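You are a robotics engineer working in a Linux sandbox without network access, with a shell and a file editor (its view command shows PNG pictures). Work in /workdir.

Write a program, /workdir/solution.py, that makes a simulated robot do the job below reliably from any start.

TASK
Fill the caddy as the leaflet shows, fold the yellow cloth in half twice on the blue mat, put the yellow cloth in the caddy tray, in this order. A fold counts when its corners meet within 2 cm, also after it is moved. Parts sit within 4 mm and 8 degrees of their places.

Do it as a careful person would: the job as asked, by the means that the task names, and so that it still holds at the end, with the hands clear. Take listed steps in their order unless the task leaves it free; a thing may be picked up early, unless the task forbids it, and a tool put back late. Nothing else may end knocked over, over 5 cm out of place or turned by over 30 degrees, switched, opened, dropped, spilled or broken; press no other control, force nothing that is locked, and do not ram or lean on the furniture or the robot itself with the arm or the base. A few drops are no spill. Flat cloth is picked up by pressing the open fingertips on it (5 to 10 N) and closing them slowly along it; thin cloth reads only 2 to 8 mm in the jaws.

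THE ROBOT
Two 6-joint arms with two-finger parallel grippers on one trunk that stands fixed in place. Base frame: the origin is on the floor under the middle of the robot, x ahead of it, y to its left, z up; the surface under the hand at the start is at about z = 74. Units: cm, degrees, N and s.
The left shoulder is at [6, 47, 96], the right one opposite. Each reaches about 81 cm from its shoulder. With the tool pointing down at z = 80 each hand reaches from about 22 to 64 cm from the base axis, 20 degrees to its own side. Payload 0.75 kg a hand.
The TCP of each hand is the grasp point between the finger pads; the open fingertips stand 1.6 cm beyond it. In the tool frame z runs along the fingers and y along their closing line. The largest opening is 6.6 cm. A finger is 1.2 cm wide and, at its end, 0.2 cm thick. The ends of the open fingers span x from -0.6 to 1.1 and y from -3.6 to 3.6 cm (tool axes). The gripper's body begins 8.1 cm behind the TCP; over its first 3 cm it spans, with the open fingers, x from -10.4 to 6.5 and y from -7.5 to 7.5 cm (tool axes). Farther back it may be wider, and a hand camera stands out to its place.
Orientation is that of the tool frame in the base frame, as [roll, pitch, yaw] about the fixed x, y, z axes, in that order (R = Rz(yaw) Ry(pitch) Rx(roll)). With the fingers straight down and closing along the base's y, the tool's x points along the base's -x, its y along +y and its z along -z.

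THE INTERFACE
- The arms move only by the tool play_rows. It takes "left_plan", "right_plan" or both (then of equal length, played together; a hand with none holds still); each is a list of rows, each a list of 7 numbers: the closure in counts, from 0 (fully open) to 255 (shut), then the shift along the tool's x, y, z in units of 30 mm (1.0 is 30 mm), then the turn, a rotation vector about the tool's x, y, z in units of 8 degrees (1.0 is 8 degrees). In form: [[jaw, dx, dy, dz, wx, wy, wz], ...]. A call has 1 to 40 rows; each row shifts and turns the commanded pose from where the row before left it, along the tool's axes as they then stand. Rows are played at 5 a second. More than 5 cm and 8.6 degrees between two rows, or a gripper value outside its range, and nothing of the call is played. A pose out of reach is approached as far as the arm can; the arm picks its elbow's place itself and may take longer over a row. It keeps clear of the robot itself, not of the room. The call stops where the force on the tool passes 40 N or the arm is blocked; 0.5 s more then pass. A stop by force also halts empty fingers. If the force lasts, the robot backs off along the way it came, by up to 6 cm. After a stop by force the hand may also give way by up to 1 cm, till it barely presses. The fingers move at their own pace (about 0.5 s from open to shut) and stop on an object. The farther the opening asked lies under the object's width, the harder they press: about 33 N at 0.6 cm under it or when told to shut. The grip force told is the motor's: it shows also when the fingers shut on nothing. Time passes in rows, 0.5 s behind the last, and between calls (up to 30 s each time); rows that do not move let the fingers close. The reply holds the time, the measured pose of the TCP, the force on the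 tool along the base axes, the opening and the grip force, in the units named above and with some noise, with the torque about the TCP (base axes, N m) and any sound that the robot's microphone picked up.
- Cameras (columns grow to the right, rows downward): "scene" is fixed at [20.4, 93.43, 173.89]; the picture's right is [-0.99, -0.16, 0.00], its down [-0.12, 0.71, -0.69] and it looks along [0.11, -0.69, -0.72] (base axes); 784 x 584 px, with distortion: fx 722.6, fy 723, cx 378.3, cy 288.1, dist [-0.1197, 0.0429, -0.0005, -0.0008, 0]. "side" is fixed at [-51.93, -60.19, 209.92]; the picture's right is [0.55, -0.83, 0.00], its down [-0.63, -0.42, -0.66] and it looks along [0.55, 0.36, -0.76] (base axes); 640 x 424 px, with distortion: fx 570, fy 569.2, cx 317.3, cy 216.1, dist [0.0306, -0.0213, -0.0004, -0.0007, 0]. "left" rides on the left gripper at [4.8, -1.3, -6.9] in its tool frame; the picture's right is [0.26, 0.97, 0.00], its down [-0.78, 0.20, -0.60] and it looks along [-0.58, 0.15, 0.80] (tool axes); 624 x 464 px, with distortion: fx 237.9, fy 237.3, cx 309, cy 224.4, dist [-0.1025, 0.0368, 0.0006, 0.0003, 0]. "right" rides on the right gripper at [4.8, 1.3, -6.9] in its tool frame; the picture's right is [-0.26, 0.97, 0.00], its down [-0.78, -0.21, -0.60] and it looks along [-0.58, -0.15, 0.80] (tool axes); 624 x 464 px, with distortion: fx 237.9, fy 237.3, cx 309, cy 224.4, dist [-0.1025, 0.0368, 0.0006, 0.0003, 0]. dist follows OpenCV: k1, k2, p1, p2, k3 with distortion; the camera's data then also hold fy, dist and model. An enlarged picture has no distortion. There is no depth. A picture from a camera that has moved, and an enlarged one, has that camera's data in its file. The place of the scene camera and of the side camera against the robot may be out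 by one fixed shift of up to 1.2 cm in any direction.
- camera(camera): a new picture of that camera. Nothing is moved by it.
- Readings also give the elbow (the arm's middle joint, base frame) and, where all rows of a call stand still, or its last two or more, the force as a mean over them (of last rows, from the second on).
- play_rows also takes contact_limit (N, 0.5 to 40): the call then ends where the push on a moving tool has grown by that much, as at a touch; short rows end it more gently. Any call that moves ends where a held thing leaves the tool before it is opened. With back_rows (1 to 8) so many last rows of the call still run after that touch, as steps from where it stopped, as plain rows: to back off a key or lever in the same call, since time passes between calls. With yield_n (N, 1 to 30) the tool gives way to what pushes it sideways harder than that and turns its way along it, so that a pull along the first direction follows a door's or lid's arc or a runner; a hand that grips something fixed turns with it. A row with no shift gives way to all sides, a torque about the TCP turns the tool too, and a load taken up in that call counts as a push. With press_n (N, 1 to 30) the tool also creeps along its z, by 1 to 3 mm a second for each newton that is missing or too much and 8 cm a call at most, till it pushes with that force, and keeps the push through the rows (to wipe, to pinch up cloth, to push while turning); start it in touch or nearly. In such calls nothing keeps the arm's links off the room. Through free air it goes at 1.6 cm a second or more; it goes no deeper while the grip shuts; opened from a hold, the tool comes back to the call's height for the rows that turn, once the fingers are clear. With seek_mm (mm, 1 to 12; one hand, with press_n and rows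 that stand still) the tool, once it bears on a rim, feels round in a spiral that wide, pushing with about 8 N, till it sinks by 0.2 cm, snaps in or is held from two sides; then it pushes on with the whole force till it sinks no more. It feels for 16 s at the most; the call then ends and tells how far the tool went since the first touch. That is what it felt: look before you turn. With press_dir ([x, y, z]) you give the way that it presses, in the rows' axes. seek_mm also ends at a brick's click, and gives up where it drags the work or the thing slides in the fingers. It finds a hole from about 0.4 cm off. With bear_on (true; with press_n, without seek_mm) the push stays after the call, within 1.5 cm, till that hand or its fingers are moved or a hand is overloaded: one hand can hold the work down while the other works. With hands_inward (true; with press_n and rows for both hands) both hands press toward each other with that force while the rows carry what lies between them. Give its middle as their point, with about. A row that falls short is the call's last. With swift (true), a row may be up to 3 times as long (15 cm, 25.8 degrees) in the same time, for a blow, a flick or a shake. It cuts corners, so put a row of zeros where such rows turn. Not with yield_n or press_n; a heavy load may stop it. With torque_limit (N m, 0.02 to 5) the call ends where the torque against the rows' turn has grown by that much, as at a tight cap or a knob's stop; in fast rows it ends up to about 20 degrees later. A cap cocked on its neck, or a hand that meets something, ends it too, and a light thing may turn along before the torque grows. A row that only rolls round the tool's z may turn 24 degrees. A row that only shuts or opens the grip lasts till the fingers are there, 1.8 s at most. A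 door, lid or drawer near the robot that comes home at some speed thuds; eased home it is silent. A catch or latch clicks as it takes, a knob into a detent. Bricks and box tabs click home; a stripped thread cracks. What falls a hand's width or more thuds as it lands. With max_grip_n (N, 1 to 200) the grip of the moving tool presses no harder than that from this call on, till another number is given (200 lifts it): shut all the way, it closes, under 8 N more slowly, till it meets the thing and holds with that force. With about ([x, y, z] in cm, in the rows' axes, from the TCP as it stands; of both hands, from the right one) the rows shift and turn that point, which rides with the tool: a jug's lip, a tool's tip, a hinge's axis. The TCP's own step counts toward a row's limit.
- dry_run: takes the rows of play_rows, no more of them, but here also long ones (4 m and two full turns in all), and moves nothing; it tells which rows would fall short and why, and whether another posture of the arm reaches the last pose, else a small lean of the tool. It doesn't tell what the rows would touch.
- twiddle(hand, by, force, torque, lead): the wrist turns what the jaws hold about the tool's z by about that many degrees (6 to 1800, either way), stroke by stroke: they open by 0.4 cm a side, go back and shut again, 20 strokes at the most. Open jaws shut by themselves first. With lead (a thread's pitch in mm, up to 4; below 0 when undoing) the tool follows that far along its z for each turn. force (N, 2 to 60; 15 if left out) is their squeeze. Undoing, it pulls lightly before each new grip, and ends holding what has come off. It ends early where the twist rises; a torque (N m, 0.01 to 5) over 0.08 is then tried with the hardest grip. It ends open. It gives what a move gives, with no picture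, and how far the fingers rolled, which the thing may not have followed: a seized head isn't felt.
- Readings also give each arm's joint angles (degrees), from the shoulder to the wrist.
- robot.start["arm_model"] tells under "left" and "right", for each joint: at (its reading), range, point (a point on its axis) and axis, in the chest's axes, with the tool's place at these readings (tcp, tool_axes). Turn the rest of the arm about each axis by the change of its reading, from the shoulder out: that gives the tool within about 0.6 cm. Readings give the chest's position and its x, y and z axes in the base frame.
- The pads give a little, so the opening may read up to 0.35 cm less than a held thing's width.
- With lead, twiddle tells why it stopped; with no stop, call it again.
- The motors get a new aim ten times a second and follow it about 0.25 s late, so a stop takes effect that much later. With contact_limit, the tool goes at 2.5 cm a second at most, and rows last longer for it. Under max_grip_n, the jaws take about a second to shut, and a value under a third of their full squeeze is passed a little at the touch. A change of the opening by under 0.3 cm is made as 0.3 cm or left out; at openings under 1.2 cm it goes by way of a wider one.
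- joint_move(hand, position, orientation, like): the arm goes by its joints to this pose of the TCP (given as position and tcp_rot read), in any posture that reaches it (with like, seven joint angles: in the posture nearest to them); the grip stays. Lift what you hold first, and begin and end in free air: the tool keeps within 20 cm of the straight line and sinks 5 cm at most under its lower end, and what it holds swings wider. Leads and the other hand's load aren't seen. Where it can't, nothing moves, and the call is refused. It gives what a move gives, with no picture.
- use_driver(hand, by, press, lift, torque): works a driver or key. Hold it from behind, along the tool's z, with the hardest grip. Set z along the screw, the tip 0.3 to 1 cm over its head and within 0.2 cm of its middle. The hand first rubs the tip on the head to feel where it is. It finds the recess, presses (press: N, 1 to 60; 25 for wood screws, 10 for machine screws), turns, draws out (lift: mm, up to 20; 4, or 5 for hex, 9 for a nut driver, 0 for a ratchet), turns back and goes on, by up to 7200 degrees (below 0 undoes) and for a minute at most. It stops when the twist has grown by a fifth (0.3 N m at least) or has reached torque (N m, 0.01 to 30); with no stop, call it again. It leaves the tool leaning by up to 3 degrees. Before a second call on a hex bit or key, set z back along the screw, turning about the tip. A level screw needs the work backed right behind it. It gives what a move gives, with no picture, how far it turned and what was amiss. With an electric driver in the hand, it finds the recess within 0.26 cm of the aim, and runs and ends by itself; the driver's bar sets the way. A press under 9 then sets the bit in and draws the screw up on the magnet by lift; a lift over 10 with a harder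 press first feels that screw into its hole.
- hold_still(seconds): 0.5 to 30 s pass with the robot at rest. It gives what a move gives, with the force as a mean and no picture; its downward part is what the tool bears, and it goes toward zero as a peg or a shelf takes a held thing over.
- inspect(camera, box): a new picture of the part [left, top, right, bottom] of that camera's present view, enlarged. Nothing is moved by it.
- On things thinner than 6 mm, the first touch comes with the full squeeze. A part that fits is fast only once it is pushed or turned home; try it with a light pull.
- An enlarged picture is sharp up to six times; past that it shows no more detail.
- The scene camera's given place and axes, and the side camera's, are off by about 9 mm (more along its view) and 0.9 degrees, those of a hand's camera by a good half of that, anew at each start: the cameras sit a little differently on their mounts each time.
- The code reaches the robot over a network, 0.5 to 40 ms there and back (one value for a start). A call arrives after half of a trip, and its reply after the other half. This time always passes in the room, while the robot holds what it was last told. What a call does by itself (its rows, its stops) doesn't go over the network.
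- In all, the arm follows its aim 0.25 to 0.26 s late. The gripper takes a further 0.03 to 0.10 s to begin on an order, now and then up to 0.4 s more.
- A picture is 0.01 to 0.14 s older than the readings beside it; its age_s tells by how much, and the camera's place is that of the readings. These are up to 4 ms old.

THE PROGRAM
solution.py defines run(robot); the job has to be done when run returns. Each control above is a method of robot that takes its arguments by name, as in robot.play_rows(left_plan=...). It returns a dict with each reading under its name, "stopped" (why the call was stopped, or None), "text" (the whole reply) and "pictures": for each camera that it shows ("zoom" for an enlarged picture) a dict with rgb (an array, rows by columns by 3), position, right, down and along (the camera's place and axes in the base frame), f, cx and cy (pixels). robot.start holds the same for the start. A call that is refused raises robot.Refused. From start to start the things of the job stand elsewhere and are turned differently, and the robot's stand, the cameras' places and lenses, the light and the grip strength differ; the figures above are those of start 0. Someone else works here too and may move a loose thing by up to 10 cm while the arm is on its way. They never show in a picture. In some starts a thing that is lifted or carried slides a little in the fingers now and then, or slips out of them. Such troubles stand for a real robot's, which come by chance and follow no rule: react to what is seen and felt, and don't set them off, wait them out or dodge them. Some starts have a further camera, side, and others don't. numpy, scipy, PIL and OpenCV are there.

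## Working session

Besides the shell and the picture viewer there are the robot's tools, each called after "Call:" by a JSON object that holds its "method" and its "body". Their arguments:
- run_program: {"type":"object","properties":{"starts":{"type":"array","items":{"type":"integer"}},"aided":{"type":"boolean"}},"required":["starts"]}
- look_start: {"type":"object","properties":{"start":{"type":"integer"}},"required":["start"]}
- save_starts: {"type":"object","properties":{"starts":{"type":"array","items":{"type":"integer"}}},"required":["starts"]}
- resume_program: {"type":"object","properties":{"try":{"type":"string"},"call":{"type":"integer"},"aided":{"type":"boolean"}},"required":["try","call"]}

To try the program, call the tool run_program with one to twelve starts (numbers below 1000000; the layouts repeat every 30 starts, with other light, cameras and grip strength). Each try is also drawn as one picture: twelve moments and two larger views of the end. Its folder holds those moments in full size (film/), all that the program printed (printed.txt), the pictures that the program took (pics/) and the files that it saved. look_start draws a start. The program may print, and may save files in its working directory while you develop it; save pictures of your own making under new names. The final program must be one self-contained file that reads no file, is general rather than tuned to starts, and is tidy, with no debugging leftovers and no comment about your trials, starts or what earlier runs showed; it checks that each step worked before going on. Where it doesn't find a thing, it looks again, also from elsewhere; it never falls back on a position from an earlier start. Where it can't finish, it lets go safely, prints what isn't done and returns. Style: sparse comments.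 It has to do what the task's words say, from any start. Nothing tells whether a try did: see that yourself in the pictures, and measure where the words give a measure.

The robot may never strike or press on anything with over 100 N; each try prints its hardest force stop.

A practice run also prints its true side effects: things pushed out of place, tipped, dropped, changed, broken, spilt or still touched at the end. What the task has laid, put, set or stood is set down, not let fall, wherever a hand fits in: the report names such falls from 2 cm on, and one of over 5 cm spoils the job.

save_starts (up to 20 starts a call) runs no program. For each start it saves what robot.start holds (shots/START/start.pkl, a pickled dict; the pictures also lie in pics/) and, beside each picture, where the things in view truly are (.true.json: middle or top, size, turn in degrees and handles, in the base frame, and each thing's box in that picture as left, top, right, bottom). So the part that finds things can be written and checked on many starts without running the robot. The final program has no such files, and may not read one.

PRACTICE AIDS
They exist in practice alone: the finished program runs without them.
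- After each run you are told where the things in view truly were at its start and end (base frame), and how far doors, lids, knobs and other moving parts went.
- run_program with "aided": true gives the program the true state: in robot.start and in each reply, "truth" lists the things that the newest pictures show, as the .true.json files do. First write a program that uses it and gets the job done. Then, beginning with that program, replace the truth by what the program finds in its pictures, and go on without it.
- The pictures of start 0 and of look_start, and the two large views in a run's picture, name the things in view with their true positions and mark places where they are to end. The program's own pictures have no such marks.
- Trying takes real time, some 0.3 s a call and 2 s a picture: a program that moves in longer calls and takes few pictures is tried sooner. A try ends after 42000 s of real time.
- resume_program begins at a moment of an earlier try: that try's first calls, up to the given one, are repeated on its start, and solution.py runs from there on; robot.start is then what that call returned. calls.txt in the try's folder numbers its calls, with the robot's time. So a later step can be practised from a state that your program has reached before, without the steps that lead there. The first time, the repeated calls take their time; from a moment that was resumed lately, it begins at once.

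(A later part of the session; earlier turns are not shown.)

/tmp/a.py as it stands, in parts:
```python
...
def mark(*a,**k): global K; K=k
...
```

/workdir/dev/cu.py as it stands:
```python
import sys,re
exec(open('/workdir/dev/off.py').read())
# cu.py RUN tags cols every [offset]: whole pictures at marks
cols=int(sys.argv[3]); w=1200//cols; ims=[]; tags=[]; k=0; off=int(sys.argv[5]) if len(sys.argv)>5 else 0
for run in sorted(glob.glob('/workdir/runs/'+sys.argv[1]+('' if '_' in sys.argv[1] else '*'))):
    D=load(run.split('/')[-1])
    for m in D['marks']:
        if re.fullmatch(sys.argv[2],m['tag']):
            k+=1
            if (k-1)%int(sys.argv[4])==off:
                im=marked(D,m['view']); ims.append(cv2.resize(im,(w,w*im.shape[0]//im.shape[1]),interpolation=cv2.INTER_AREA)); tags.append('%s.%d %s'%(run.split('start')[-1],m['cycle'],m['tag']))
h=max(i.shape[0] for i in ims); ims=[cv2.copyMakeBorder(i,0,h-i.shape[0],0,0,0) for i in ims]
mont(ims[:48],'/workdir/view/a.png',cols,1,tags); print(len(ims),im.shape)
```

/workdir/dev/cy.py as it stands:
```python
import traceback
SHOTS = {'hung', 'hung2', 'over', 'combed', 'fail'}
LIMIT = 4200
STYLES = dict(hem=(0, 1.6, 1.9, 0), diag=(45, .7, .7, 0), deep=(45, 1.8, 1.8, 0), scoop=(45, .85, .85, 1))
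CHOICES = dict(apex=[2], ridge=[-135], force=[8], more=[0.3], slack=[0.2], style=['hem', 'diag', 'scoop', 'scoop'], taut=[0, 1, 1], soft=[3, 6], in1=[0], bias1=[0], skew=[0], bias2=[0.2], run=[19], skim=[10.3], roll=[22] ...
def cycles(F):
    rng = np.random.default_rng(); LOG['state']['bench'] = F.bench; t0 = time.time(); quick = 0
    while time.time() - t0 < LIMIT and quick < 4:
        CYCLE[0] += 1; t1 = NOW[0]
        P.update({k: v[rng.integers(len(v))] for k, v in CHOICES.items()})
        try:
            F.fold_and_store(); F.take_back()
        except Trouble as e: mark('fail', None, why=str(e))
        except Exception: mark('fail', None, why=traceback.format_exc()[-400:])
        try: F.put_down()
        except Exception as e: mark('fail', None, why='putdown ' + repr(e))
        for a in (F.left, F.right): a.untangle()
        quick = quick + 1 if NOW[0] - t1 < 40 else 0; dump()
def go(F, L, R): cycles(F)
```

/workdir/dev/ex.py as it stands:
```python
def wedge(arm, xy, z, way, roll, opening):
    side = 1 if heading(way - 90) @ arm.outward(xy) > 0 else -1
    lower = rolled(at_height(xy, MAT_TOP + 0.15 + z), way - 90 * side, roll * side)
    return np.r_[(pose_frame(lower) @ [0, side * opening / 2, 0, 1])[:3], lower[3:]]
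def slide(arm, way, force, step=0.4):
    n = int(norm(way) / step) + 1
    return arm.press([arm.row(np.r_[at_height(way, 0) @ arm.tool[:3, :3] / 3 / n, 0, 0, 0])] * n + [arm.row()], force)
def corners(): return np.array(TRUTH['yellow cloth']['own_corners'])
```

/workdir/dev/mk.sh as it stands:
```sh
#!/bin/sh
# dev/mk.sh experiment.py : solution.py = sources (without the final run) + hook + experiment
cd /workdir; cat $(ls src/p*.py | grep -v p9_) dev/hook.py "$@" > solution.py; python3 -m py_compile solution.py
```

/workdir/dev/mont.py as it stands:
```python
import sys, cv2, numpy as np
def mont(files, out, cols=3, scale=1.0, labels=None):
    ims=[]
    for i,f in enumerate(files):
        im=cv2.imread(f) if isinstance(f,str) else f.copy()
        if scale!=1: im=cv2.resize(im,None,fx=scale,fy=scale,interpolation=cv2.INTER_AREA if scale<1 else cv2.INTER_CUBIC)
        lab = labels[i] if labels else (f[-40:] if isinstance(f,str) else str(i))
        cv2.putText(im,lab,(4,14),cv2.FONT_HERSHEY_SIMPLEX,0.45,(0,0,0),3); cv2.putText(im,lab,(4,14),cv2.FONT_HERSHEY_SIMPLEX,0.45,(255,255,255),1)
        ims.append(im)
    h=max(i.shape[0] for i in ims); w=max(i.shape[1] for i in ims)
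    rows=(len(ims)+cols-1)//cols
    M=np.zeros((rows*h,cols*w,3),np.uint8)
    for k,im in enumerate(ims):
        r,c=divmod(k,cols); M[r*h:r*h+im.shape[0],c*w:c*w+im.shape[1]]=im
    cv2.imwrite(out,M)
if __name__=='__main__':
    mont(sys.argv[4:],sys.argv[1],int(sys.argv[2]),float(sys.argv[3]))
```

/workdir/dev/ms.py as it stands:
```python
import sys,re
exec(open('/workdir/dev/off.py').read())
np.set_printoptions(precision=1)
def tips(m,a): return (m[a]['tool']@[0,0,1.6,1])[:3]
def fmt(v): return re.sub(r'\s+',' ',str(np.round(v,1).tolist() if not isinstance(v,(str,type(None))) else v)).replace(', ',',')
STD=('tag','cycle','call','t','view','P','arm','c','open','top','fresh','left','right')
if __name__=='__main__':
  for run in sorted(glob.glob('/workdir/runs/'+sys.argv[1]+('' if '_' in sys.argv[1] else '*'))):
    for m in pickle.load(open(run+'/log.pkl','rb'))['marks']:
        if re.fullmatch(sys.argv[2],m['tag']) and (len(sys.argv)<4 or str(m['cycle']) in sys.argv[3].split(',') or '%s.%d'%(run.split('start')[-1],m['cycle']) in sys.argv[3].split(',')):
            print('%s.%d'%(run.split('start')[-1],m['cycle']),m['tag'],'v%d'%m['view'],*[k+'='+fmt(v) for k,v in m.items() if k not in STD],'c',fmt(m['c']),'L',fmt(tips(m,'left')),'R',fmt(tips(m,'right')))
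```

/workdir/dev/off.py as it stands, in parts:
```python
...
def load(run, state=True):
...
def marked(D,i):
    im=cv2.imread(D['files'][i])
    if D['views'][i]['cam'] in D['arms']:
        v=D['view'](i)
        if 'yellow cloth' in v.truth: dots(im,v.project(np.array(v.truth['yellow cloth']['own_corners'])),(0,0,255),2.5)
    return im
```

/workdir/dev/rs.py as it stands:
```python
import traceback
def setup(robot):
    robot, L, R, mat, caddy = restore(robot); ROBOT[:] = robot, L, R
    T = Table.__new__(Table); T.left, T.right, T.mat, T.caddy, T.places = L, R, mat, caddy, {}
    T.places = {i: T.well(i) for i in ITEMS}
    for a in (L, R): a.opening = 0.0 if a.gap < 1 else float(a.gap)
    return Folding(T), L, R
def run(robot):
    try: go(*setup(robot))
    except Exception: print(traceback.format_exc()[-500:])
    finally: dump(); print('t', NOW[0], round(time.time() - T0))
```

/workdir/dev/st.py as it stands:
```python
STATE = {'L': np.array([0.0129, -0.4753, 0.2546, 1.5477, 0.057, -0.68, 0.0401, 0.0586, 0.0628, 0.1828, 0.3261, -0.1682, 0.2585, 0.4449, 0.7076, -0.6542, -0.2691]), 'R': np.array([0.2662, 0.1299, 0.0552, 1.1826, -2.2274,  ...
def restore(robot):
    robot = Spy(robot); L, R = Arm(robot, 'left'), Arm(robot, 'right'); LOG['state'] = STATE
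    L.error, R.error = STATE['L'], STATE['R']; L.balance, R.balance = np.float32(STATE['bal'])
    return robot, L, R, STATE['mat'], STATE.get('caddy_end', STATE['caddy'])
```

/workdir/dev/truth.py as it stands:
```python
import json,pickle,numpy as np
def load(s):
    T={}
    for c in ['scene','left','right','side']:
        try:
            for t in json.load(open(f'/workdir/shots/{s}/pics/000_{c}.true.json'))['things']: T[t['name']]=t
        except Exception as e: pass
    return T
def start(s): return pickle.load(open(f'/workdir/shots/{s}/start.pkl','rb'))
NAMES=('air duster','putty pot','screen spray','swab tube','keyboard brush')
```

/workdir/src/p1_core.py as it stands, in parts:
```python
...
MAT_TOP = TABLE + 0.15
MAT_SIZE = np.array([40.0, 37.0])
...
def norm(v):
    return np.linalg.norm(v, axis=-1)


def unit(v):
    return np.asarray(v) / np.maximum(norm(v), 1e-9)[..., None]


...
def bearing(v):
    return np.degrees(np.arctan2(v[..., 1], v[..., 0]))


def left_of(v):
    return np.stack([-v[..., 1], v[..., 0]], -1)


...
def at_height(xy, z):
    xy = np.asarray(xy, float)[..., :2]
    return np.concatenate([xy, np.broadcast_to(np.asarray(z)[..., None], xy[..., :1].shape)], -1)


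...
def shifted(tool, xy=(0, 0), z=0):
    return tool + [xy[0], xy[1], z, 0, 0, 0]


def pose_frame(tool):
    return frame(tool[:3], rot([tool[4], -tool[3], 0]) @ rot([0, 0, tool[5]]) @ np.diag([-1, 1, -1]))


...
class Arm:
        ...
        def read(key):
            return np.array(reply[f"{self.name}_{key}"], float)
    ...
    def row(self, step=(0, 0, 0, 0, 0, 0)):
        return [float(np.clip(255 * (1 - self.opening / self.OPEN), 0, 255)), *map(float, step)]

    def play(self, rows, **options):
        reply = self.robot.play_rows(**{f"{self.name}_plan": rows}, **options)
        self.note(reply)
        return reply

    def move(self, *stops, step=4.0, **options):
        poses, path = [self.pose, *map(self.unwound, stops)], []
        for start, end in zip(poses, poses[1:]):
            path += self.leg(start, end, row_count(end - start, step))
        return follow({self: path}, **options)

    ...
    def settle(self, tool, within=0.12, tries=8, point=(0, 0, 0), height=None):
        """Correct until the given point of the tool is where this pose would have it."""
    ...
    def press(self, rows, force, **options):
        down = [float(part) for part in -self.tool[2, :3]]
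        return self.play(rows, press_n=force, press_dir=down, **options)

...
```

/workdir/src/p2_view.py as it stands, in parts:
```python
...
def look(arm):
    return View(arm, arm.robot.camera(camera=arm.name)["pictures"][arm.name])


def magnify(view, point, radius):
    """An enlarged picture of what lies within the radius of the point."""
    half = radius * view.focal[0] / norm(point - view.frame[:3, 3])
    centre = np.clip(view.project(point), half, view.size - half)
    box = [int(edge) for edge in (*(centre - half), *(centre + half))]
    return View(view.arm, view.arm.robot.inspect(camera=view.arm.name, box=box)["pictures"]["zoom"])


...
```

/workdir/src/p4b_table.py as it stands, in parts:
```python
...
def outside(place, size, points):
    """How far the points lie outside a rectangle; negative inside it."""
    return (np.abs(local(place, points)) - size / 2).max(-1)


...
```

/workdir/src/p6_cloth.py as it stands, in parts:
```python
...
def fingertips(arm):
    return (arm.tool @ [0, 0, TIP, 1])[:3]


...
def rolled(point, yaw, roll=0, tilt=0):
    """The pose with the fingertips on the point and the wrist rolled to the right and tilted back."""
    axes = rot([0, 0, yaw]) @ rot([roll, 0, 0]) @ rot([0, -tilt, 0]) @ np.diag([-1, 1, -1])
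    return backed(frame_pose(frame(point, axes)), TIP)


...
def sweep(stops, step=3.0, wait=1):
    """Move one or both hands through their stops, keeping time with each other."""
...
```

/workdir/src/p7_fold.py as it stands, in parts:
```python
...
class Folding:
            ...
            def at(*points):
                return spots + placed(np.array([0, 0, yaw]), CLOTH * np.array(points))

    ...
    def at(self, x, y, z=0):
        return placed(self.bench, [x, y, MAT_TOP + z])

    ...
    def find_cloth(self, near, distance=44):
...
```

View /workdir/view/a.png

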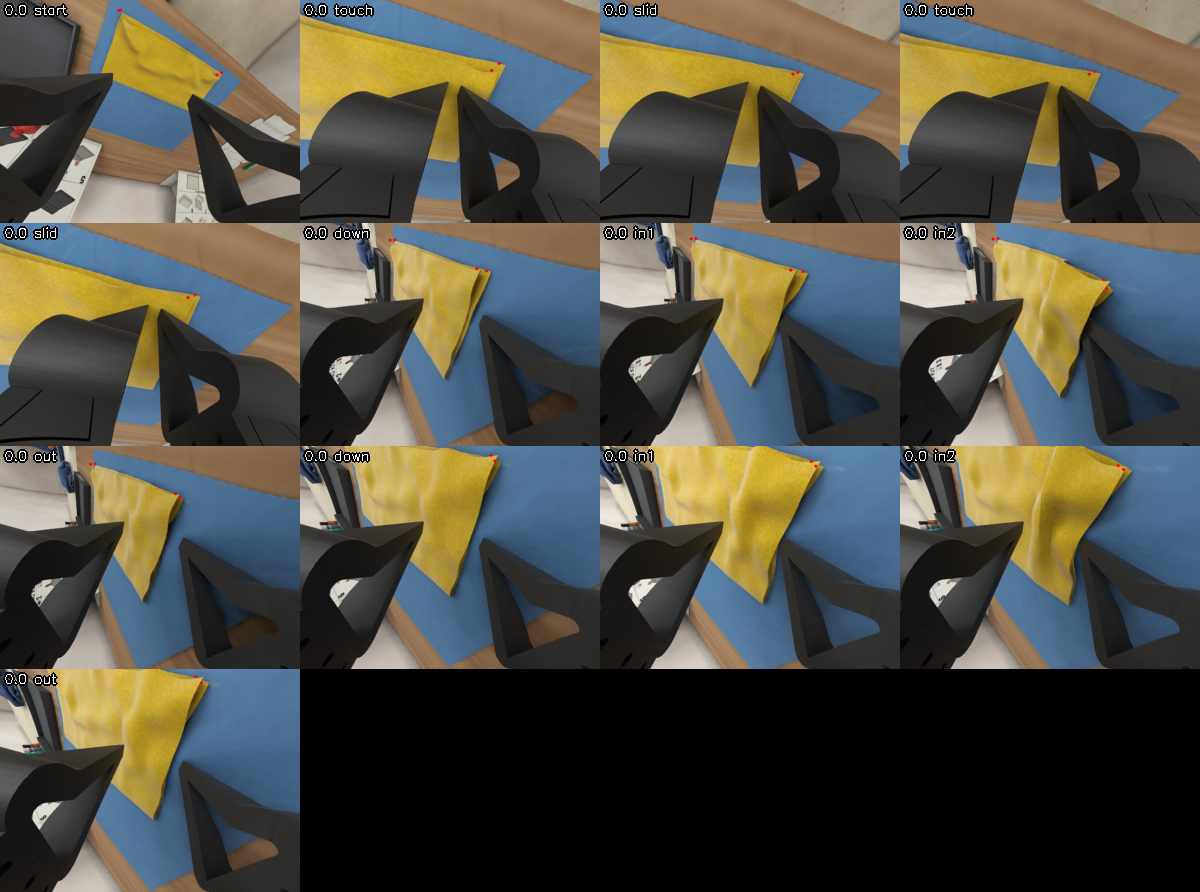

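```bash
cd /workdir
cat > dev/fe.py <<'E'
exec(open('/workdir/dev/off.py').read())
# fold errors in (ahead, left): strip top-minus-lower right,left; square layers bottom..top relative to layer 2
f=lambda v:' '.join('%4.1f'%x for x in np.ravel(v))
for run in sorted(glob.glob('/workdir/runs/'+sys.argv[1]+('' if '_' in sys.argv[1] else '*'))):
    for m in pickle.load(open(run+'/log.pkl','rb'))['marks']:
        c=m['c']
        if m['tag']=='hung2': o=c[:,2].argsort(); lo=sorted(o[:2],key=lambda i:c[i,1]); up=sorted(o[2:],key=lambda i:c[i,1])
        if m['tag']=='placed': pl=c
        if m['tag']=='strip':
            ac=unit(c[lo[1],:2]-c[lo[0],:2]); A=np.array([-left_of(ac),ac])
            print('\n%s.%d'%(run[-2:],m['cycle']),m['P']['style'][0],'w%.0f'%norm(c[lo[1]]-c[lo[0]]),f((c[up]-c[lo])[:,:2]@A.T),end='')
        if m['tag'] in('square','stored'): print(' |',' ,'.join(f((c[i]-c[lo[1]])[:2]@A.T) for i in (up[0],lo[0],up[1])),end='')
E
python3 dev/fe.py 057
```

```text
30.2 s w29  2.5  0.4  1.3 -0.8 |  4.5 -3.9 ,-0.4 -0.4 ,-0.0 -2.3 |  3.3 -1.2 ,-0.3 -0.2 , 0.6 -2.1
30.3 s w30  2.8  0.5  2.1 -1.6 | -0.7 -11.3 , 5.6 -21.2 ,-2.5 -13.1
30.4 h w28  6.2  1.6  1.7 -0.1 |  3.1 -2.1 ,-0.6 -1.0 , 0.6 -0.4 |  1.3 -2.1 ,-0.6 -0.4 , 0.5 -0.4
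30.6 s w29  1.0  0.4  0.8 -0.7 |  0.0 -3.3 , 0.2  0.1 ,-0.2 -1.9 |  0.4 -2.4 , 0.1  0.3 ,-0.4 -2.2
32.5 h w30  1.8  2.1  0.5  0.3 | -1.3 -7.5 ,-3.7 -1.1 , 2.2 -2.0 |  1.5 -7.0 ,-1.0 -0.7 , 4.6 -1.9
32.7 s w29  1.2 -1.6 -0.2 -3.2 | -1.4 -4.9 ,-0.5 -1.0 , 0.5 -4.9
32.8 s w29  1.2  0.0  3.3 -0.8 |  0.1 -3.0 , 2.4 -1.4 , 3.6 -1.2 | -1.4 -2.2 , 0.8  0.3 , 2.7 -2.2
33.2 s w29  0.1  1.1  0.6 -1.6 | -4.4 -5.1 , 5.1 -1.9 , 0.3 -2.8
33.9 s w28  3.9  1.0  7.3 -1.4
37.2 s w29 -0.1  0.8  0.6 -2.9 | -2.3 -2.8 , 0.8 -2.3 , 0.8 -2.5 |  1.4 -0.0 ,-0.9 -0.2 , 1.4 -3.1
37.5 s w29  0.1  0.7  2.5 -1.9 |  0.1 -2.7 , 1.6  1.0 , 3.3 -1.1 | -0.8 -7.0 , 2.8 -1.7 , 2.4 -0.4
37.6 s w29 -1.1  1.7 -1.2 -0.2 |  1.9 -7.3 ,-2.3  0.5 ,-0.7 -0.2 |  1.9 -0.3 ,-2.3  1.5 ,-0.1 -0.3
37.7 d w29  2.0  1.5  0.9 -0.3 | -1.1 -8.4 ,11.6 -16.2 ,-6.1 -11.3
41.1 s w30  1.4  2.5  0.4  0.1 |  3.4 -5.8 ,-3.9 -3.8 , 0.6  0.0 |  1.6 -5.0 ,-4.4 -1.2 , 0.2 -0.3
43.1 d w29  3.1  2.9  1.4 -1.8 |  2.2  0.2 ,-0.3  1.9 , 0.9 -3.2
43.2 d w29  2.5  0.9 -0.2 -0.8 | 11.0 -7.1 ,17.9 -14.6 , 5.0 -5.9
43.3 s w28  2.0  2.1  1.8 -0.9 |  0.4 -6.0 ,-0.6 -1.8 , 1.3 -2.3 |  0.3 -5.8 ,-0.4  2.6 , 1.2 -2.4
43.4 d w28  3.9  0.8  1.4  0.6 |  3.5 -2.1 , 0.7  3.4 , 1.2 -0.1 |  2.9 -0.6 , 0.4  4.0 , 1.3  0.1
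44.1 h w29  2.2  0.9  2.9 -3.9 |  1.0 -6.5 , 0.6 -0.3 , 1.7 -2.3 |  1.4 -2.6 , 0.7  0.2 , 2.1 -2.6
44.2 s w29  0.8  0.5  2.0 -2.2 |  1.6 -3.1 , 0.6 -0.0 ,-0.5 -4.3 |  1.5 -1.9 , 0.6  0.3 , 0.5 -5.4
44.3 s w29  0.8  0.3  2.4 -1.1
44.4 h w29  1.4  1.5  2.9 -1.5 | -7.2 -6.1 , 0.4 -6.1 ,-5.3 -4.1
45.1 s w29  1.4  0.9  1.9  0.1 |  1.6 -1.8 , 0.1 -3.0 , 1.4 -0.6 |  1.3 -1.8 , 0.5  3.0 , 1.5 -0.7
45.2 h w28  2.8  0.4  2.6  1.0 |  1.0 -2.3 , 1.6  0.1 , 1.8  0.3 | -0.2 -1.3 , 0.3  0.3 , 2.1 -0.1
45.4 s w29  0.7  0.7  1.8 -0.7 |  1.9 -3.3 , 5.7 -2.2 , 1.8 -0.2 | -0.2 -4.6 , 5.9 -2.6 , 1.1 -1.2
47.2 s w28  0.9  0.4 -1.3 -1.1 |  0.6 -4.5 , 0.6 -0.2 , 4.2 -3.1 |  1.0 -4.3 , 0.7  0.0 , 4.8 -3.1
47.3 h w28  1.0  0.7  1.4  1.8 |  0.1 -2.8 ,-1.7 -3.2 , 0.3  1.5 | -0.1 -1.9 ,-2.7  0.5 ,-0.2  1.4
47.4 h w25  1.2  2.3  1.4  3.2 |  1.0 -4.2 ,-1.6 -0.5 , 1.2  3.1 | -1.8 -2.3 ,-1.6  1.2 , 2.2  1.6
```

```bash
cd /workdir; cat > /tmp/x.py <<'E'
def go(F, L, R):
    P.update({k: v[0] for k, v in CHOICES.items()})
    p = F.find_cloth(F.at(8, 15)[:2], 30); mark('start', L); c = corners(); c = c[c[:, 1].argsort()]
    across = unit(c[2:, :2].mean(0) - c[:2, :2].mean(0)); ahead = -left_of(across); yaw = bearing(ahead)
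    def under(force, x):
        c = corners(); c = c[c[:, 1].argsort()]; L.opening = 6.6
        spot = c[3, :2] + x * ahead + 1.5 * across; t = wedge(L, spot, 0.1, yaw - 90, 60, 6.6)
        sweep({L: [shifted(t, z=6), t]}); L.settle(t, .2, 3); L.press([L.row()] * 6, force); mark('down', L, f=L.force, edge=outside(F.table.mat, MAT_SIZE, c[3]))
        slide(L, -2 * across, force); mark('in1', L, f=L.force); slide(L, -1.5 * across, force); mark('in2', L, f=L.force)
    under(15, 1.5); slide(L, 4.5 * across, 3); L.move(shifted(L.pose, z=5)); mark('out', L)
    c = corners(); c = c[c[:, 1].argsort()]
    t = rolled(at_height(c[3, :2] + 7 * ahead - 2.5 * across, MAT_TOP + 1.2), yaw - 90); L.opening = 6.6
    sweep({L: [shifted(t, z=4), t]}); L.settle(t, .2, 3); L.press([L.row()] * 6, 3); mark('touch', L)
    slide(L, (2.4 - outside(F.table.mat, MAT_SIZE + [0, 20], c[3])) * across, 3, 0.8); mark('slid', L); L.move(shifted(L.pose, z=4))
    under(4, 3.5)
    rows = []
    for L.opening in np.linspace(6.6, 0, 7)[1:]: rows.append(L.row((0, 0.15, 0, 0, 0, 0)))
    L.play(rows + [L.row()] * 2); mark('shut', L, gap=L.gap * 10); L.move(shifted(L.pose, -2 * across, 4), step=1); mark('up', L, gap=L.gap * 10)
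E
dev/mk.sh dev/st.py dev/rs.py dev/cy.py dev/ex.py /tmp/x.py
```

```text
(no output)
```

Call:
{"method": "resume_program", "body": {"try": "021_start0", "call": 241, "aided": true}}

```text
start 0: the program ran to its end; ended at 418 s after 38 calls; force stops 1, the hardest at 40 N; side effects: screen cloth is still touched; picture: runs/059_start0/film.png
truly, at the start (base frame, cm): air duster middle [32.5, -5.3, 79.9], turned -26.0 degrees; putty pot middle [27.5, -19.3, 76.8], turned 145.0 degrees; screen spray middle [33.4, -12.1, 79.3], turned 169.0 degrees; swab tube middle [28.5, -10.8, 78.0], turned -97.0 degrees; keyboard brush middle [26.7, -27.7, 77.8], turned -112.0 degrees; yellow cloth middle [53.8, 16.8, 76.0], its own corners [[41.8, 19.5, 75.6], [45.9, 15.8, 74.3], [55.4, 5.0, 74.3], [58.7, 21.7, 77.6]], 29% lying open; blue mat top [50.5, 17.5, 74.2], turned -100.0 degrees; caddy tray top [46.5, -17.3, 74.4], turned -100.0 degrees; caddy middle [49.5, -17.8, 75.5], turned -100.0 degrees
truly, at the end (base frame, cm): air duster middle [60.3, -11.9, 80.3], turned -81.0 degrees; putty pot middle [59.4, -17.2, 77.2], turned 153.0 degrees; screen spray middle [58.6, -22.1, 79.7], turned -127.0 degrees; swab tube middle [57.8, -26.3, 78.4], turned -74.0 degrees; keyboard brush middle [57.2, -30.1, 78.2], turned -94.0 degrees; yellow cloth middle [42.2, 25.2, 75.6], its own corners [[34.5, 11.8, 75.3], [36.3, 37.7, 81.3], [37.0, 35.9, 79.2], [34.3, 12.0, 74.3]], 46% lying open; blue mat top [50.5, 17.5, 74.2], turned -100.0 degrees; caddy tray top [45.6, -18.2, 74.4], turned -100.0 degrees; fan carton middle [50.7, 51.4, 75.2], turned -93.0 degrees; white spares box right front ear middle [47.6, 60.8, 74.1], turned to -0.0 degrees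 (shut 90.0, open 0.0); paste carton middle [62.6, 49.9, 75.1], turned -16.0 degrees; white spares box right side middle [57.3, 59.1, 74.1], turned to 0.0 degrees (shut 90.0, open 0.0); caddy middle [48.5, -18.7, 75.5], turned -100.0 degrees; white spares box right back ear middle [66.6, 57.6, 74.1], turned to 0.0 degrees (shut 90.0, open 0.0); white spares box inner wall middle [45.0, 73.7, 74.1], turned to 0.0 degrees (shut 90.0, open 0.0); white spares box wall top middle [47.5, 73.3, 74.1], turned to -0.0 degrees (shut 90.0, open 0.0)
truly, parts that move: white spares box right front ear turns from 90 (shut) to 0 (open) degrees: -0 at the start, -0 to -0 on the way, -0 at the end; white spares box right side turns from 90 (shut) to 0 (open) degrees: 0 at the start, 0 to 0 on the way, 0 at the end; white spares box right back ear turns from 90 (shut) to 0 (open) degrees: 0 at the start, 0 to 0 on the way, 0 at the end; white spares box inner wall turns from 90 (shut) to 0 (open) degrees: 0 at the start, 0 to 0 on the way, 0 at the end; white spares box wall top turns from 90 (shut) to 0 (open) degrees: -0 at the start, -0 to -0 on the way, -0 at the end; white spares box front wall turns from 90 (shut) to 0 (open) degrees: -0 at the start, -0 to -0 on the way, -0 at the end; white spares box right lid wing turns from 90 (shut) to 0 (open) degrees: 0 at the start, 0 to 0 on the way, 0 at the end
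t 418.3 77
```

```bash
cd /workdir; python3 dev/ms.py 059 '.*' | sed 's/ R \[.*//' | cut -c1-250; python3 dev/cu.py 059 '(?!start).*' 4 1
```

```text
0.0 start v2 c [[32.7,3.1,75.5],[36.8,31.2,74.6],[35.8,32.3,74.3],[32.4,3.3,74.5]] L [38.9,10.3,95.2]
0.0 down v3 f=[-7.4,2.3,19.2] edge=-1.6 c [[32.7,3.1,75.5],[36.8,31.2,74.6],[35.8,32.3,74.3],[32.4,3.3,74.5]] L [37.3,31.9,77.2]
0.0 in1 v4 f=[-1.2,20.2,16.9] c [[32.7,3.1,75.5],[36.8,31.2,74.6],[35.8,32.3,74.3],[32.4,3.3,74.5]] L [37.8,31.3,77.2]
0.0 in2 v5 f=[2.8,20.7,18.0] c [[32.7,3.1,75.5],[36.6,31.2,74.9],[36.2,31.7,74.3],[32.4,3.3,74.5]] L [38.4,30.0,77.3]
0.0 out v6 c [[32.7,3.1,75.5],[36.4,31.3,75.0],[35.9,31.9,74.3],[32.4,3.3,74.5]] L [37.4,33.1,81.8]
0.0 touch v7 c [[32.7,3.1,75.5],[36.2,31.3,74.9],[35.9,32.0,74.3],[32.4,3.3,74.5]] L [42.6,28.4,75.0]
0.0 slid v8 c [[34.4,11.7,75.3],[37.4,40.6,75.0],[37.2,41.1,74.3],[34.1,11.9,74.4]] L [44.1,38.7,74.5]
0.0 down v9 f=[-3.3,0.5,10.6] edge=0.6 c [[34.5,11.9,75.3],[37.0,40.8,75.0],[36.9,41.2,74.3],[34.2,12.0,74.3]] L [40.4,40.7,77.1]
0.0 in1 v10 f=[6.1,12.0,6.8] c [[34.5,11.9,75.3],[37.0,40.7,75.0],[36.9,41.1,74.3],[34.2,12.0,74.3]] L [40.5,39.7,77.1]
0.0 in2 v11 f=[5.1,15.5,9.0] c [[34.5,11.9,75.3],[37.2,40.6,75.3],[37.6,40.9,74.1],[34.2,12.0,74.3]] L [40.5,38.4,77.1]
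0.0 shut v12 gap=2.5 c [[34.5,11.8,75.3],[36.4,39.6,76.9],[36.9,37.7,75.0],[34.2,12.0,74.3]] L [39.8,37.7,76.3]
0.0 up v13 gap=2.5 c [[34.5,11.8,75.3],[36.3,37.7,81.3],[37.0,35.9,79.2],[34.3,12.0,74.3]] L [39.7,35.8,80.7]
11 (464, 624, 3)
```

View /workdir/view/a.png

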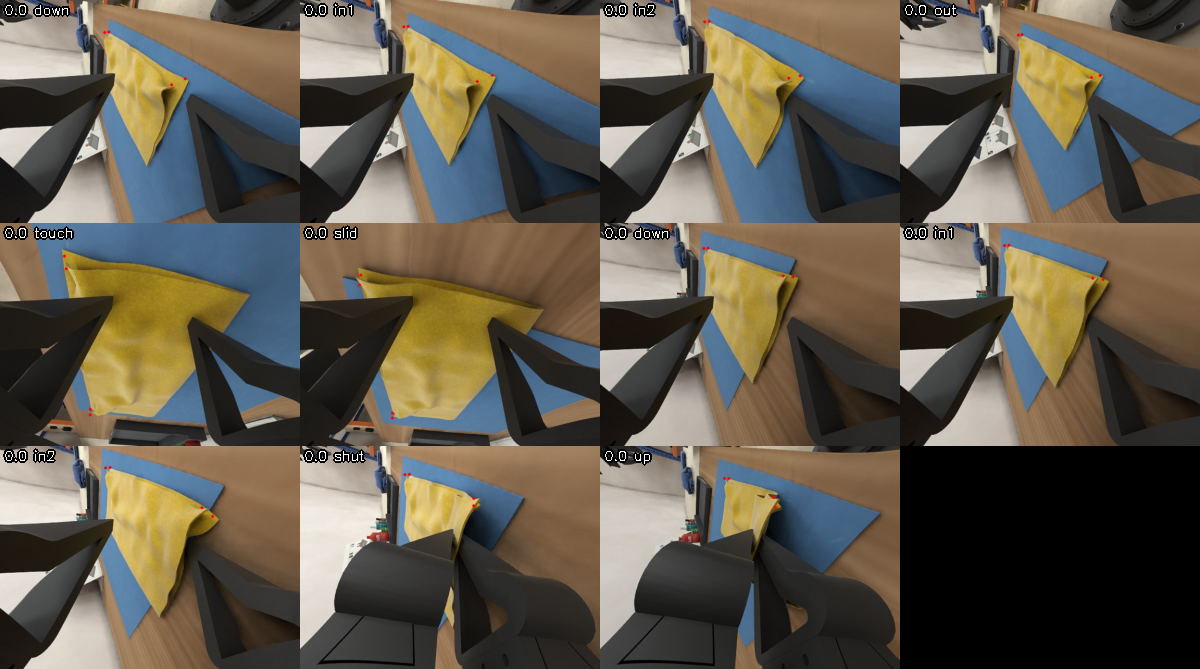

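```bash
cd /workdir; cat > dev/cr.py <<'E'
exec(open('/workdir/dev/off.py').read())
# cr.py RUN ids cols x0 y0 x1 y1 : crops
D=load(sys.argv[1]+'*'); cols=int(sys.argv[3]); x0,y0,x1,y1=map(int,sys.argv[4:8]); w=1200//cols; ids=list(map(int,sys.argv[2].split(',')))
mont([cv2.resize(marked(D,i)[y0:y1,x0:x1],(w,w*(y1-y0)//(x1-x0)),interpolation=cv2.INTER_CUBIC) for i in ids],'/workdir/view/a.png',cols,1,list(map(str,ids)))
E
python3 dev/cr.py 059 11,12,13 3 220 60 460 300
```

```text
(no output)
```

View /workdir/view/a.png

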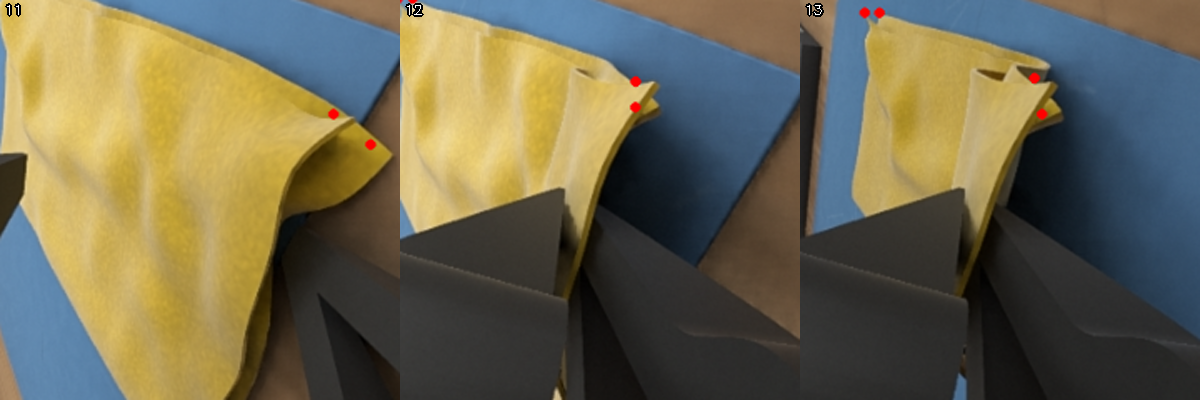

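```bash
cd /workdir
cat > /tmp/a.py <<'E'
exec(open('/workdir/dev/off.py').read())
f=lambda v:' '.join('%4.1f'%x for x in np.ravel(v))
for run in sorted(glob.glob('/workdir/runs/057*')):
    for m in pickle.load(open(run+'/log.pkl','rb'))['marks']:
        c=m['c']
        if m['tag']=='hung2': o=c[:,2].argsort(); lo=sorted(o[:2],key=lambda i:c[i,1]); up=sorted(o[2:],key=lambda i:c[i,1])
        if m['tag']=='strip':
            ac=unit(c[lo[1],:2]-c[lo[0],:2]); A=np.array([[*-left_of(ac),0],[*ac,0],[0,0,1]]); e=(c[up]-c[lo])@A.T
        if m['tag']=='over':
            t=(m['left']['tool']@[0,0,1.6,1])[:3]
            print('%s.%d'%(run[-2:],m['cycle']),f(e[:,:2]),'g%.2f |'%m['left']['gap'],' ,'.join(f((c[i]-t)@A.T*[1,1,-1]) for i in (up[0],lo[0],lo[1],up[1])))
E
python3 /tmp/a.py;  python3 dev/tg.py 057 over 9
```

```text
30.2  2.5  0.4  1.3 -0.8 g0.28 | -2.6 -2.4 12.9 ,-6.4 -1.0 13.5 ,-5.9  1.2 13.5 ,-5.8  0.7 11.6
30.3  2.8  0.5  2.1 -1.6 g0.83 | -4.9 -4.0 12.9 , 0.5 -15.4 13.4 ,-9.0  3.8 13.0 ,-4.6  0.9 12.0
30.4  6.2  1.6  1.7 -0.1 g0.29 | -2.7 -1.3 10.2 ,-8.2 -3.7 10.8 ,-7.5  2.6 10.7 ,-6.5  4.9  9.2
30.6  1.0  0.4  0.8 -0.7 g0.28 | -5.2 -2.7 12.0 ,-6.6 -1.0 13.3 ,-5.9  1.3 13.1 ,-6.3  1.6 11.5
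32.5  1.8  2.1  0.5  0.3 g0.43 | -3.4 -3.6 10.2 ,-6.8 -3.8 13.4 ,-5.3  0.2 13.4 ,-3.6  2.6 11.9
32.7  1.2 -1.6 -0.2 -3.2 g0.47 | -7.5 -1.0 10.4 ,-7.2 -1.6 12.6 ,-6.3 -1.0 13.1 ,-6.3  2.7  8.1
32.8  1.2  0.0  3.3 -0.8 g0.29 | -7.4 -1.8 11.4 ,-6.6 -2.2 12.5 ,-8.5  1.3 12.4 ,-5.0  1.6 11.2
33.2  0.1  1.1  0.6 -1.6 g0.45 | -6.1 -2.5 10.9 ,-3.3 -2.6 13.1 ,-7.1  3.1 12.0 ,-5.7  2.9  9.8
37.2 -0.1  0.8  0.6 -2.9 g0.49 | -6.1 -4.1 11.9 ,-5.2 -2.0 13.3 ,-5.1  1.7 13.1 ,-4.2  4.6  9.7
37.5  0.1  0.7  2.5 -1.9 g0.30 | -9.0 -2.9 10.3 ,-7.8 -1.7 12.5 ,-10.0  2.0 11.3 ,-5.6  3.2 10.1
37.6 -1.1  1.7 -1.2 -0.2 g0.33 | -8.0 -4.2  9.5 ,-9.2  0.7 12.4 ,-6.8  2.2 11.4 ,-6.5  4.2 10.7
37.7  2.0  1.5  0.9 -0.3 g0.23 | -6.2 -3.5 10.5 , 4.5 -14.5 12.8 ,-7.2  1.3 12.5 ,-8.9  3.6  9.4
41.1  1.4  2.5  0.4  0.1 g0.30 | -2.6 -3.9 10.4 ,-5.9  1.4 11.3 ,-4.3 -0.1 12.0 ,-4.5  2.4 12.3
43.1  3.1  2.9  1.4 -1.8 g0.37 | -4.6 -2.5 12.4 ,-7.8 -0.2 13.1 ,-7.3  2.5 12.2 ,-6.4  3.2  8.9
43.2  2.5  0.9 -0.2 -0.8 g0.75 | -2.5 -5.6 11.7 , 4.9 -15.7 13.3 ,-11.2 -1.3 11.7 ,-5.2  1.8 11.4
43.3  2.0  2.1  1.8 -0.9 g0.78 | -3.3 -1.8  9.7 ,-6.3 -4.1 13.3 ,-4.9  1.8 11.6 ,-4.0  5.0  9.0
43.4  3.9  0.8  1.4  0.6 g0.37 | -2.7 -0.9 11.5 ,-6.3 -1.8 13.6 ,-6.6 -0.7 11.4 ,-6.2  3.2 10.7
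44.1  2.2  0.9  2.9 -3.9 g0.39 | -5.0 -3.2 11.1 ,-6.2 -1.5 13.0 ,-6.7 -0.7 13.0 ,-5.3  2.9 10.7
44.2  0.8  0.5  2.0 -2.2 g0.34 | -4.7 -2.0 11.4 ,-5.0 -0.3 13.2 ,-5.7  0.5 13.2 ,-5.5  1.5 10.2
44.4  1.4  1.5  2.9 -1.5 g0.76 | -5.2  0.8 11.2 , 1.0 -9.3 13.1 , 0.3 -3.1 12.7 ,-2.6  2.0 12.3
45.1  1.4  0.9  1.9  0.1 g0.28 | -5.0 -0.5 12.0 ,-6.8 -2.6 13.1 ,-6.5  1.6 12.3 ,-5.1  2.2 11.8
45.2  2.8  0.4  2.6  1.0 g0.40 | -5.1 -3.0 10.9 ,-4.5  0.5 12.2 ,-5.8  3.0 11.6 ,-4.8  3.1 11.4
45.4  0.7  0.7  1.8 -0.7 g0.43 | -5.5 -2.2 10.8 ,-1.6 -0.3 13.2 ,-6.0  1.4 12.2 ,-4.1  3.2 11.2
47.2  0.9  0.4 -1.3 -1.1 g0.29 | -7.4 -2.5 10.9 ,-7.3 -2.4 12.7 ,-6.4 -0.4 13.2 ,-4.8  1.8 10.2
47.3  1.0  0.7  1.4  1.8 g0.29 | -4.4 -2.8 10.8 ,-9.1 -2.8 10.8 ,-7.2  2.0 10.1 ,-6.9  4.3 10.6
47.4  1.2  2.3  1.4  3.2 g0.46 | -7.8 -2.1  5.1 ,-10.3 -2.4  8.3 ,-7.3  3.7  7.7 ,-7.1  4.1 11.0
26
```

View /workdir/view/a.png

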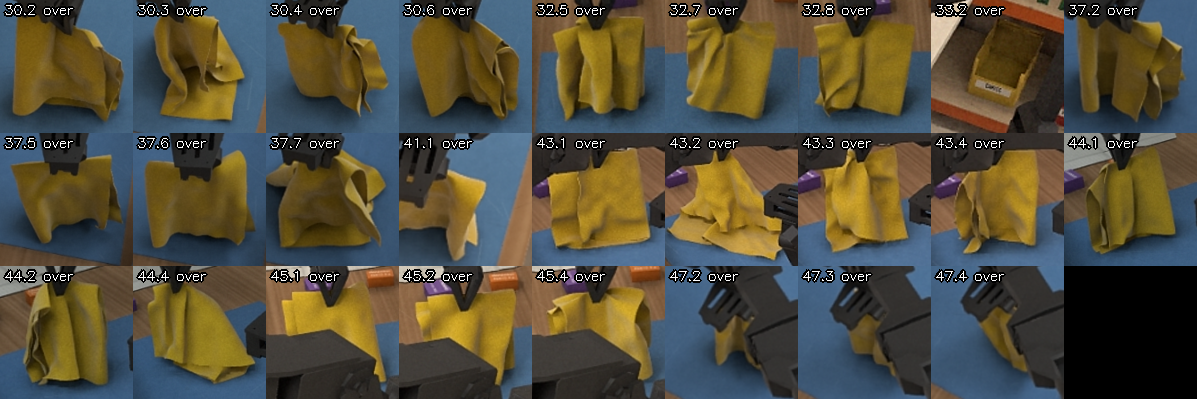

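```bash
cd /workdir; cat >> dev/ex.py <<'E'
def zoom(tag, arm, point=None, **kw):
    magnify(look(arm), fingertips(arm) if point is None else point, 7); t = TRUTH['yellow cloth']; mark(tag, None, **kw)
E
cat > /tmp/x.py <<'E'
def go(F, L, R):
    P.update({k: v[0] for k, v in CHOICES.items()})
    p = F.find_cloth(F.at(8, 15)[:2], 30); mark('start', L); c = corners(); c = c[c[:, 1].argsort()]
    across = unit(c[2:, :2].mean(0) - c[:2, :2].mean(0)); ahead = -left_of(across); yaw = bearing(ahead)
    L.opening = 5.0; spot = c[3, :2] + 6 * ahead
    def at(d, z, roll=25): return wedge(L, spot - d * across, z, yaw - 90, roll, L.opening)
    t = at(-1.0, 0.1); sweep({L: [shifted(t, z=6), t]}); L.settle(t, .2, 3); L.press([L.row()] * 5, 1.5); mark('down', L, f=L.force)
    slide(L, -2.2 * across, 1.5); mark('in', L, f=L.force)
    for d, z, roll in ((1.3, 1, 25), (1.8, 2, 28), (2.6, 2.8, 40), (3.2, 2.8, 55), (4.2, 2.0, 55), (5, 1.2, 55)):
        L.move(at(d, z, roll), step=0.4, wait=1); mark('lift', L, want=(pose_frame(at(d, z, roll)) @ [0, 0, 1.6, 1])[:3])
    rows = []
    for L.opening in np.linspace(5, 0, 7)[1:]: rows.append(L.row((0, 0.1, 0, 0, 0, 0)))
    L.play(rows + [L.row()] * 2); mark('shut', L, gap=L.gap * 10); L.move(shifted(L.pose, -2 * across, 4), step=1); mark('up', L, gap=L.gap * 10)
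E
dev/mk.sh dev/st.py dev/rs.py dev/cy.py dev/ex.py /tmp/x.py
```

```text
(no output)
```

Call:
{"method": "resume_program", "body": {"try": "021_start0", "call": 241, "aided": true}}

```text
start 0: the program ran to its end; ended at 397 s after 29 calls; force stops 0; side effects: none; picture: runs/060_start0/film.png
truly, at the start (base frame, cm): air duster middle [32.5, -5.3, 79.9], turned -26.0 degrees; putty pot middle [27.5, -19.3, 76.8], turned 145.0 degrees; screen spray middle [33.4, -12.1, 79.3], turned 169.0 degrees; swab tube middle [28.5, -10.8, 78.0], turned -97.0 degrees; keyboard brush middle [26.7, -27.7, 77.8], turned -112.0 degrees; yellow cloth middle [53.8, 16.8, 76.0], its own corners [[41.8, 19.5, 75.6], [45.9, 15.8, 74.3], [55.4, 5.0, 74.3], [58.7, 21.7, 77.6]], 29% lying open; blue mat top [50.5, 17.5, 74.2], turned -100.0 degrees; caddy tray top [46.5, -17.3, 74.4], turned -100.0 degrees; caddy middle [49.5, -17.8, 75.5], turned -100.0 degrees
truly, at the end (base frame, cm): air duster middle [60.3, -11.9, 80.3], turned -81.0 degrees; putty pot middle [59.4, -17.2, 77.2], turned 153.0 degrees; screen spray middle [58.6, -22.1, 79.7], turned -127.0 degrees; swab tube middle [57.8, -26.3, 78.4], turned -74.0 degrees; keyboard brush middle [57.2, -30.1, 78.2], turned -94.0 degrees; yellow cloth middle [41.1, 16.6, 74.5], its own corners [[32.7, 3.1, 75.5], [36.2, 31.2, 75.1], [35.6, 32.0, 74.3], [32.4, 3.3, 74.5]], 51% lying open; blue mat top [50.5, 17.5, 74.2], turned -100.0 degrees; caddy tray top [45.6, -18.2, 74.4], turned -100.0 degrees; fan carton middle [50.7, 51.4, 75.2], turned -93.0 degrees; caddy middle [48.5, -18.7, 75.5], turned -100.0 degrees; paste carton middle [62.6, 49.9, 75.1], turned -16.0 degrees; white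 spares box right front ear middle [47.6, 60.8, 74.1], turned to -0.0 degrees (shut 90.0, open 0.0); white spares box right side middle [57.3, 59.1, 74.1], turned to 0.0 degrees (shut 90.0, open 0.0); white spares box right back ear middle [66.6, 57.6, 74.1], turned to 0.0 degrees (shut 90.0, open 0.0)
truly, parts that move: white spares box right front ear turns from 90 (shut) to 0 (open) degrees: -0 at the start, -0 to -0 on the way, -0 at the end; white spares box right side turns from 90 (shut) to 0 (open) degrees: 0 at the start, 0 to 0 on the way, 0 at the end; white spares box right back ear turns from 90 (shut) to 0 (open) degrees: 0 at the start, 0 to 0 on the way, 0 at the end; white spares box front wall turns from 90 (shut) to 0 (open) degrees: -0 at the start, -0 to -0 on the way, -0 at the end; white spares box wall top turns from 90 (shut) to 0 (open) degrees: -0 at the start, -0 to -0 on the way, -0 at the end; white spares box inner wall turns from 90 (shut) to 0 (open) degrees: 0 at the start, 0 to 0 on the way, 0 at the end
t 397.4 50
```

```bash
cd /workdir; python3 dev/ms.py 060 '.*' | sed 's/ R \[.*//' | cut -c1-250; python3 dev/cr.py 060 3,4,5,6,7,8,9,10,11,12 5 200 30 500 330
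```

```text
0.0 start v2 c [[32.7,3.1,75.5],[36.8,31.2,74.6],[35.8,32.3,74.3],[32.4,3.3,74.5]] L [38.9,10.2,95.2]
0.0 down v3 f=[-6.6,3.0,6.6] c [[32.7,3.1,75.5],[36.8,31.2,74.6],[35.8,32.3,74.3],[32.4,3.3,74.5]] L [41.6,30.4,75.4]
0.0 in v4 f=[-6.3,3.0,0.9] c [[32.7,3.1,75.5],[36.7,30.8,74.7],[35.9,31.8,74.4],[32.4,3.3,74.5]] L [40.9,28.4,75.5]
0.0 lift v5 want=[41.3,28.0,76.4] c [[32.7,3.1,75.5],[37.3,31.0,74.7],[35.7,31.9,74.3],[32.4,3.3,74.5]] L [41.7,27.6,76.9]
0.0 lift v6 want=[41.2,27.5,77.5] c [[32.7,3.1,75.5],[37.4,30.9,75.1],[35.7,31.9,74.3],[32.4,3.3,74.5]] L [41.1,27.6,77.4]
0.0 lift v7 want=[41.2,27.0,78.7] c [[32.7,3.1,75.5],[37.4,30.8,75.5],[35.6,31.9,74.3],[32.4,3.3,74.5]] L [41.1,27.0,78.8]
0.0 lift v8 want=[41.1,26.9,79.1] c [[32.7,3.1,75.5],[37.3,30.5,76.3],[35.6,31.9,74.3],[32.4,3.3,74.5]] L [41.2,26.9,79.2]
0.0 lift v9 want=[41.0,25.9,78.3] c [[32.7,3.1,75.5],[38.0,30.3,76.5],[35.6,31.9,74.3],[32.4,3.3,74.5]] L [41.1,26.0,78.2]
0.0 lift v10 want=[40.9,25.1,77.5] c [[32.7,3.1,75.5],[36.5,24.3,77.2],[35.6,31.9,74.3],[32.4,3.3,74.5]] L [41.0,25.0,77.6]
0.0 shut v11 gap=0.0 c [[32.7,3.1,75.5],[36.7,25.0,76.7],[35.6,32.0,74.3],[32.4,3.3,74.5]] L [41.0,25.8,76.1]
0.0 up v12 gap=0.0 c [[32.7,3.1,75.5],[36.2,31.2,75.1],[35.6,32.0,74.3],[32.4,3.3,74.5]] L [40.6,24.2,80.0]
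```

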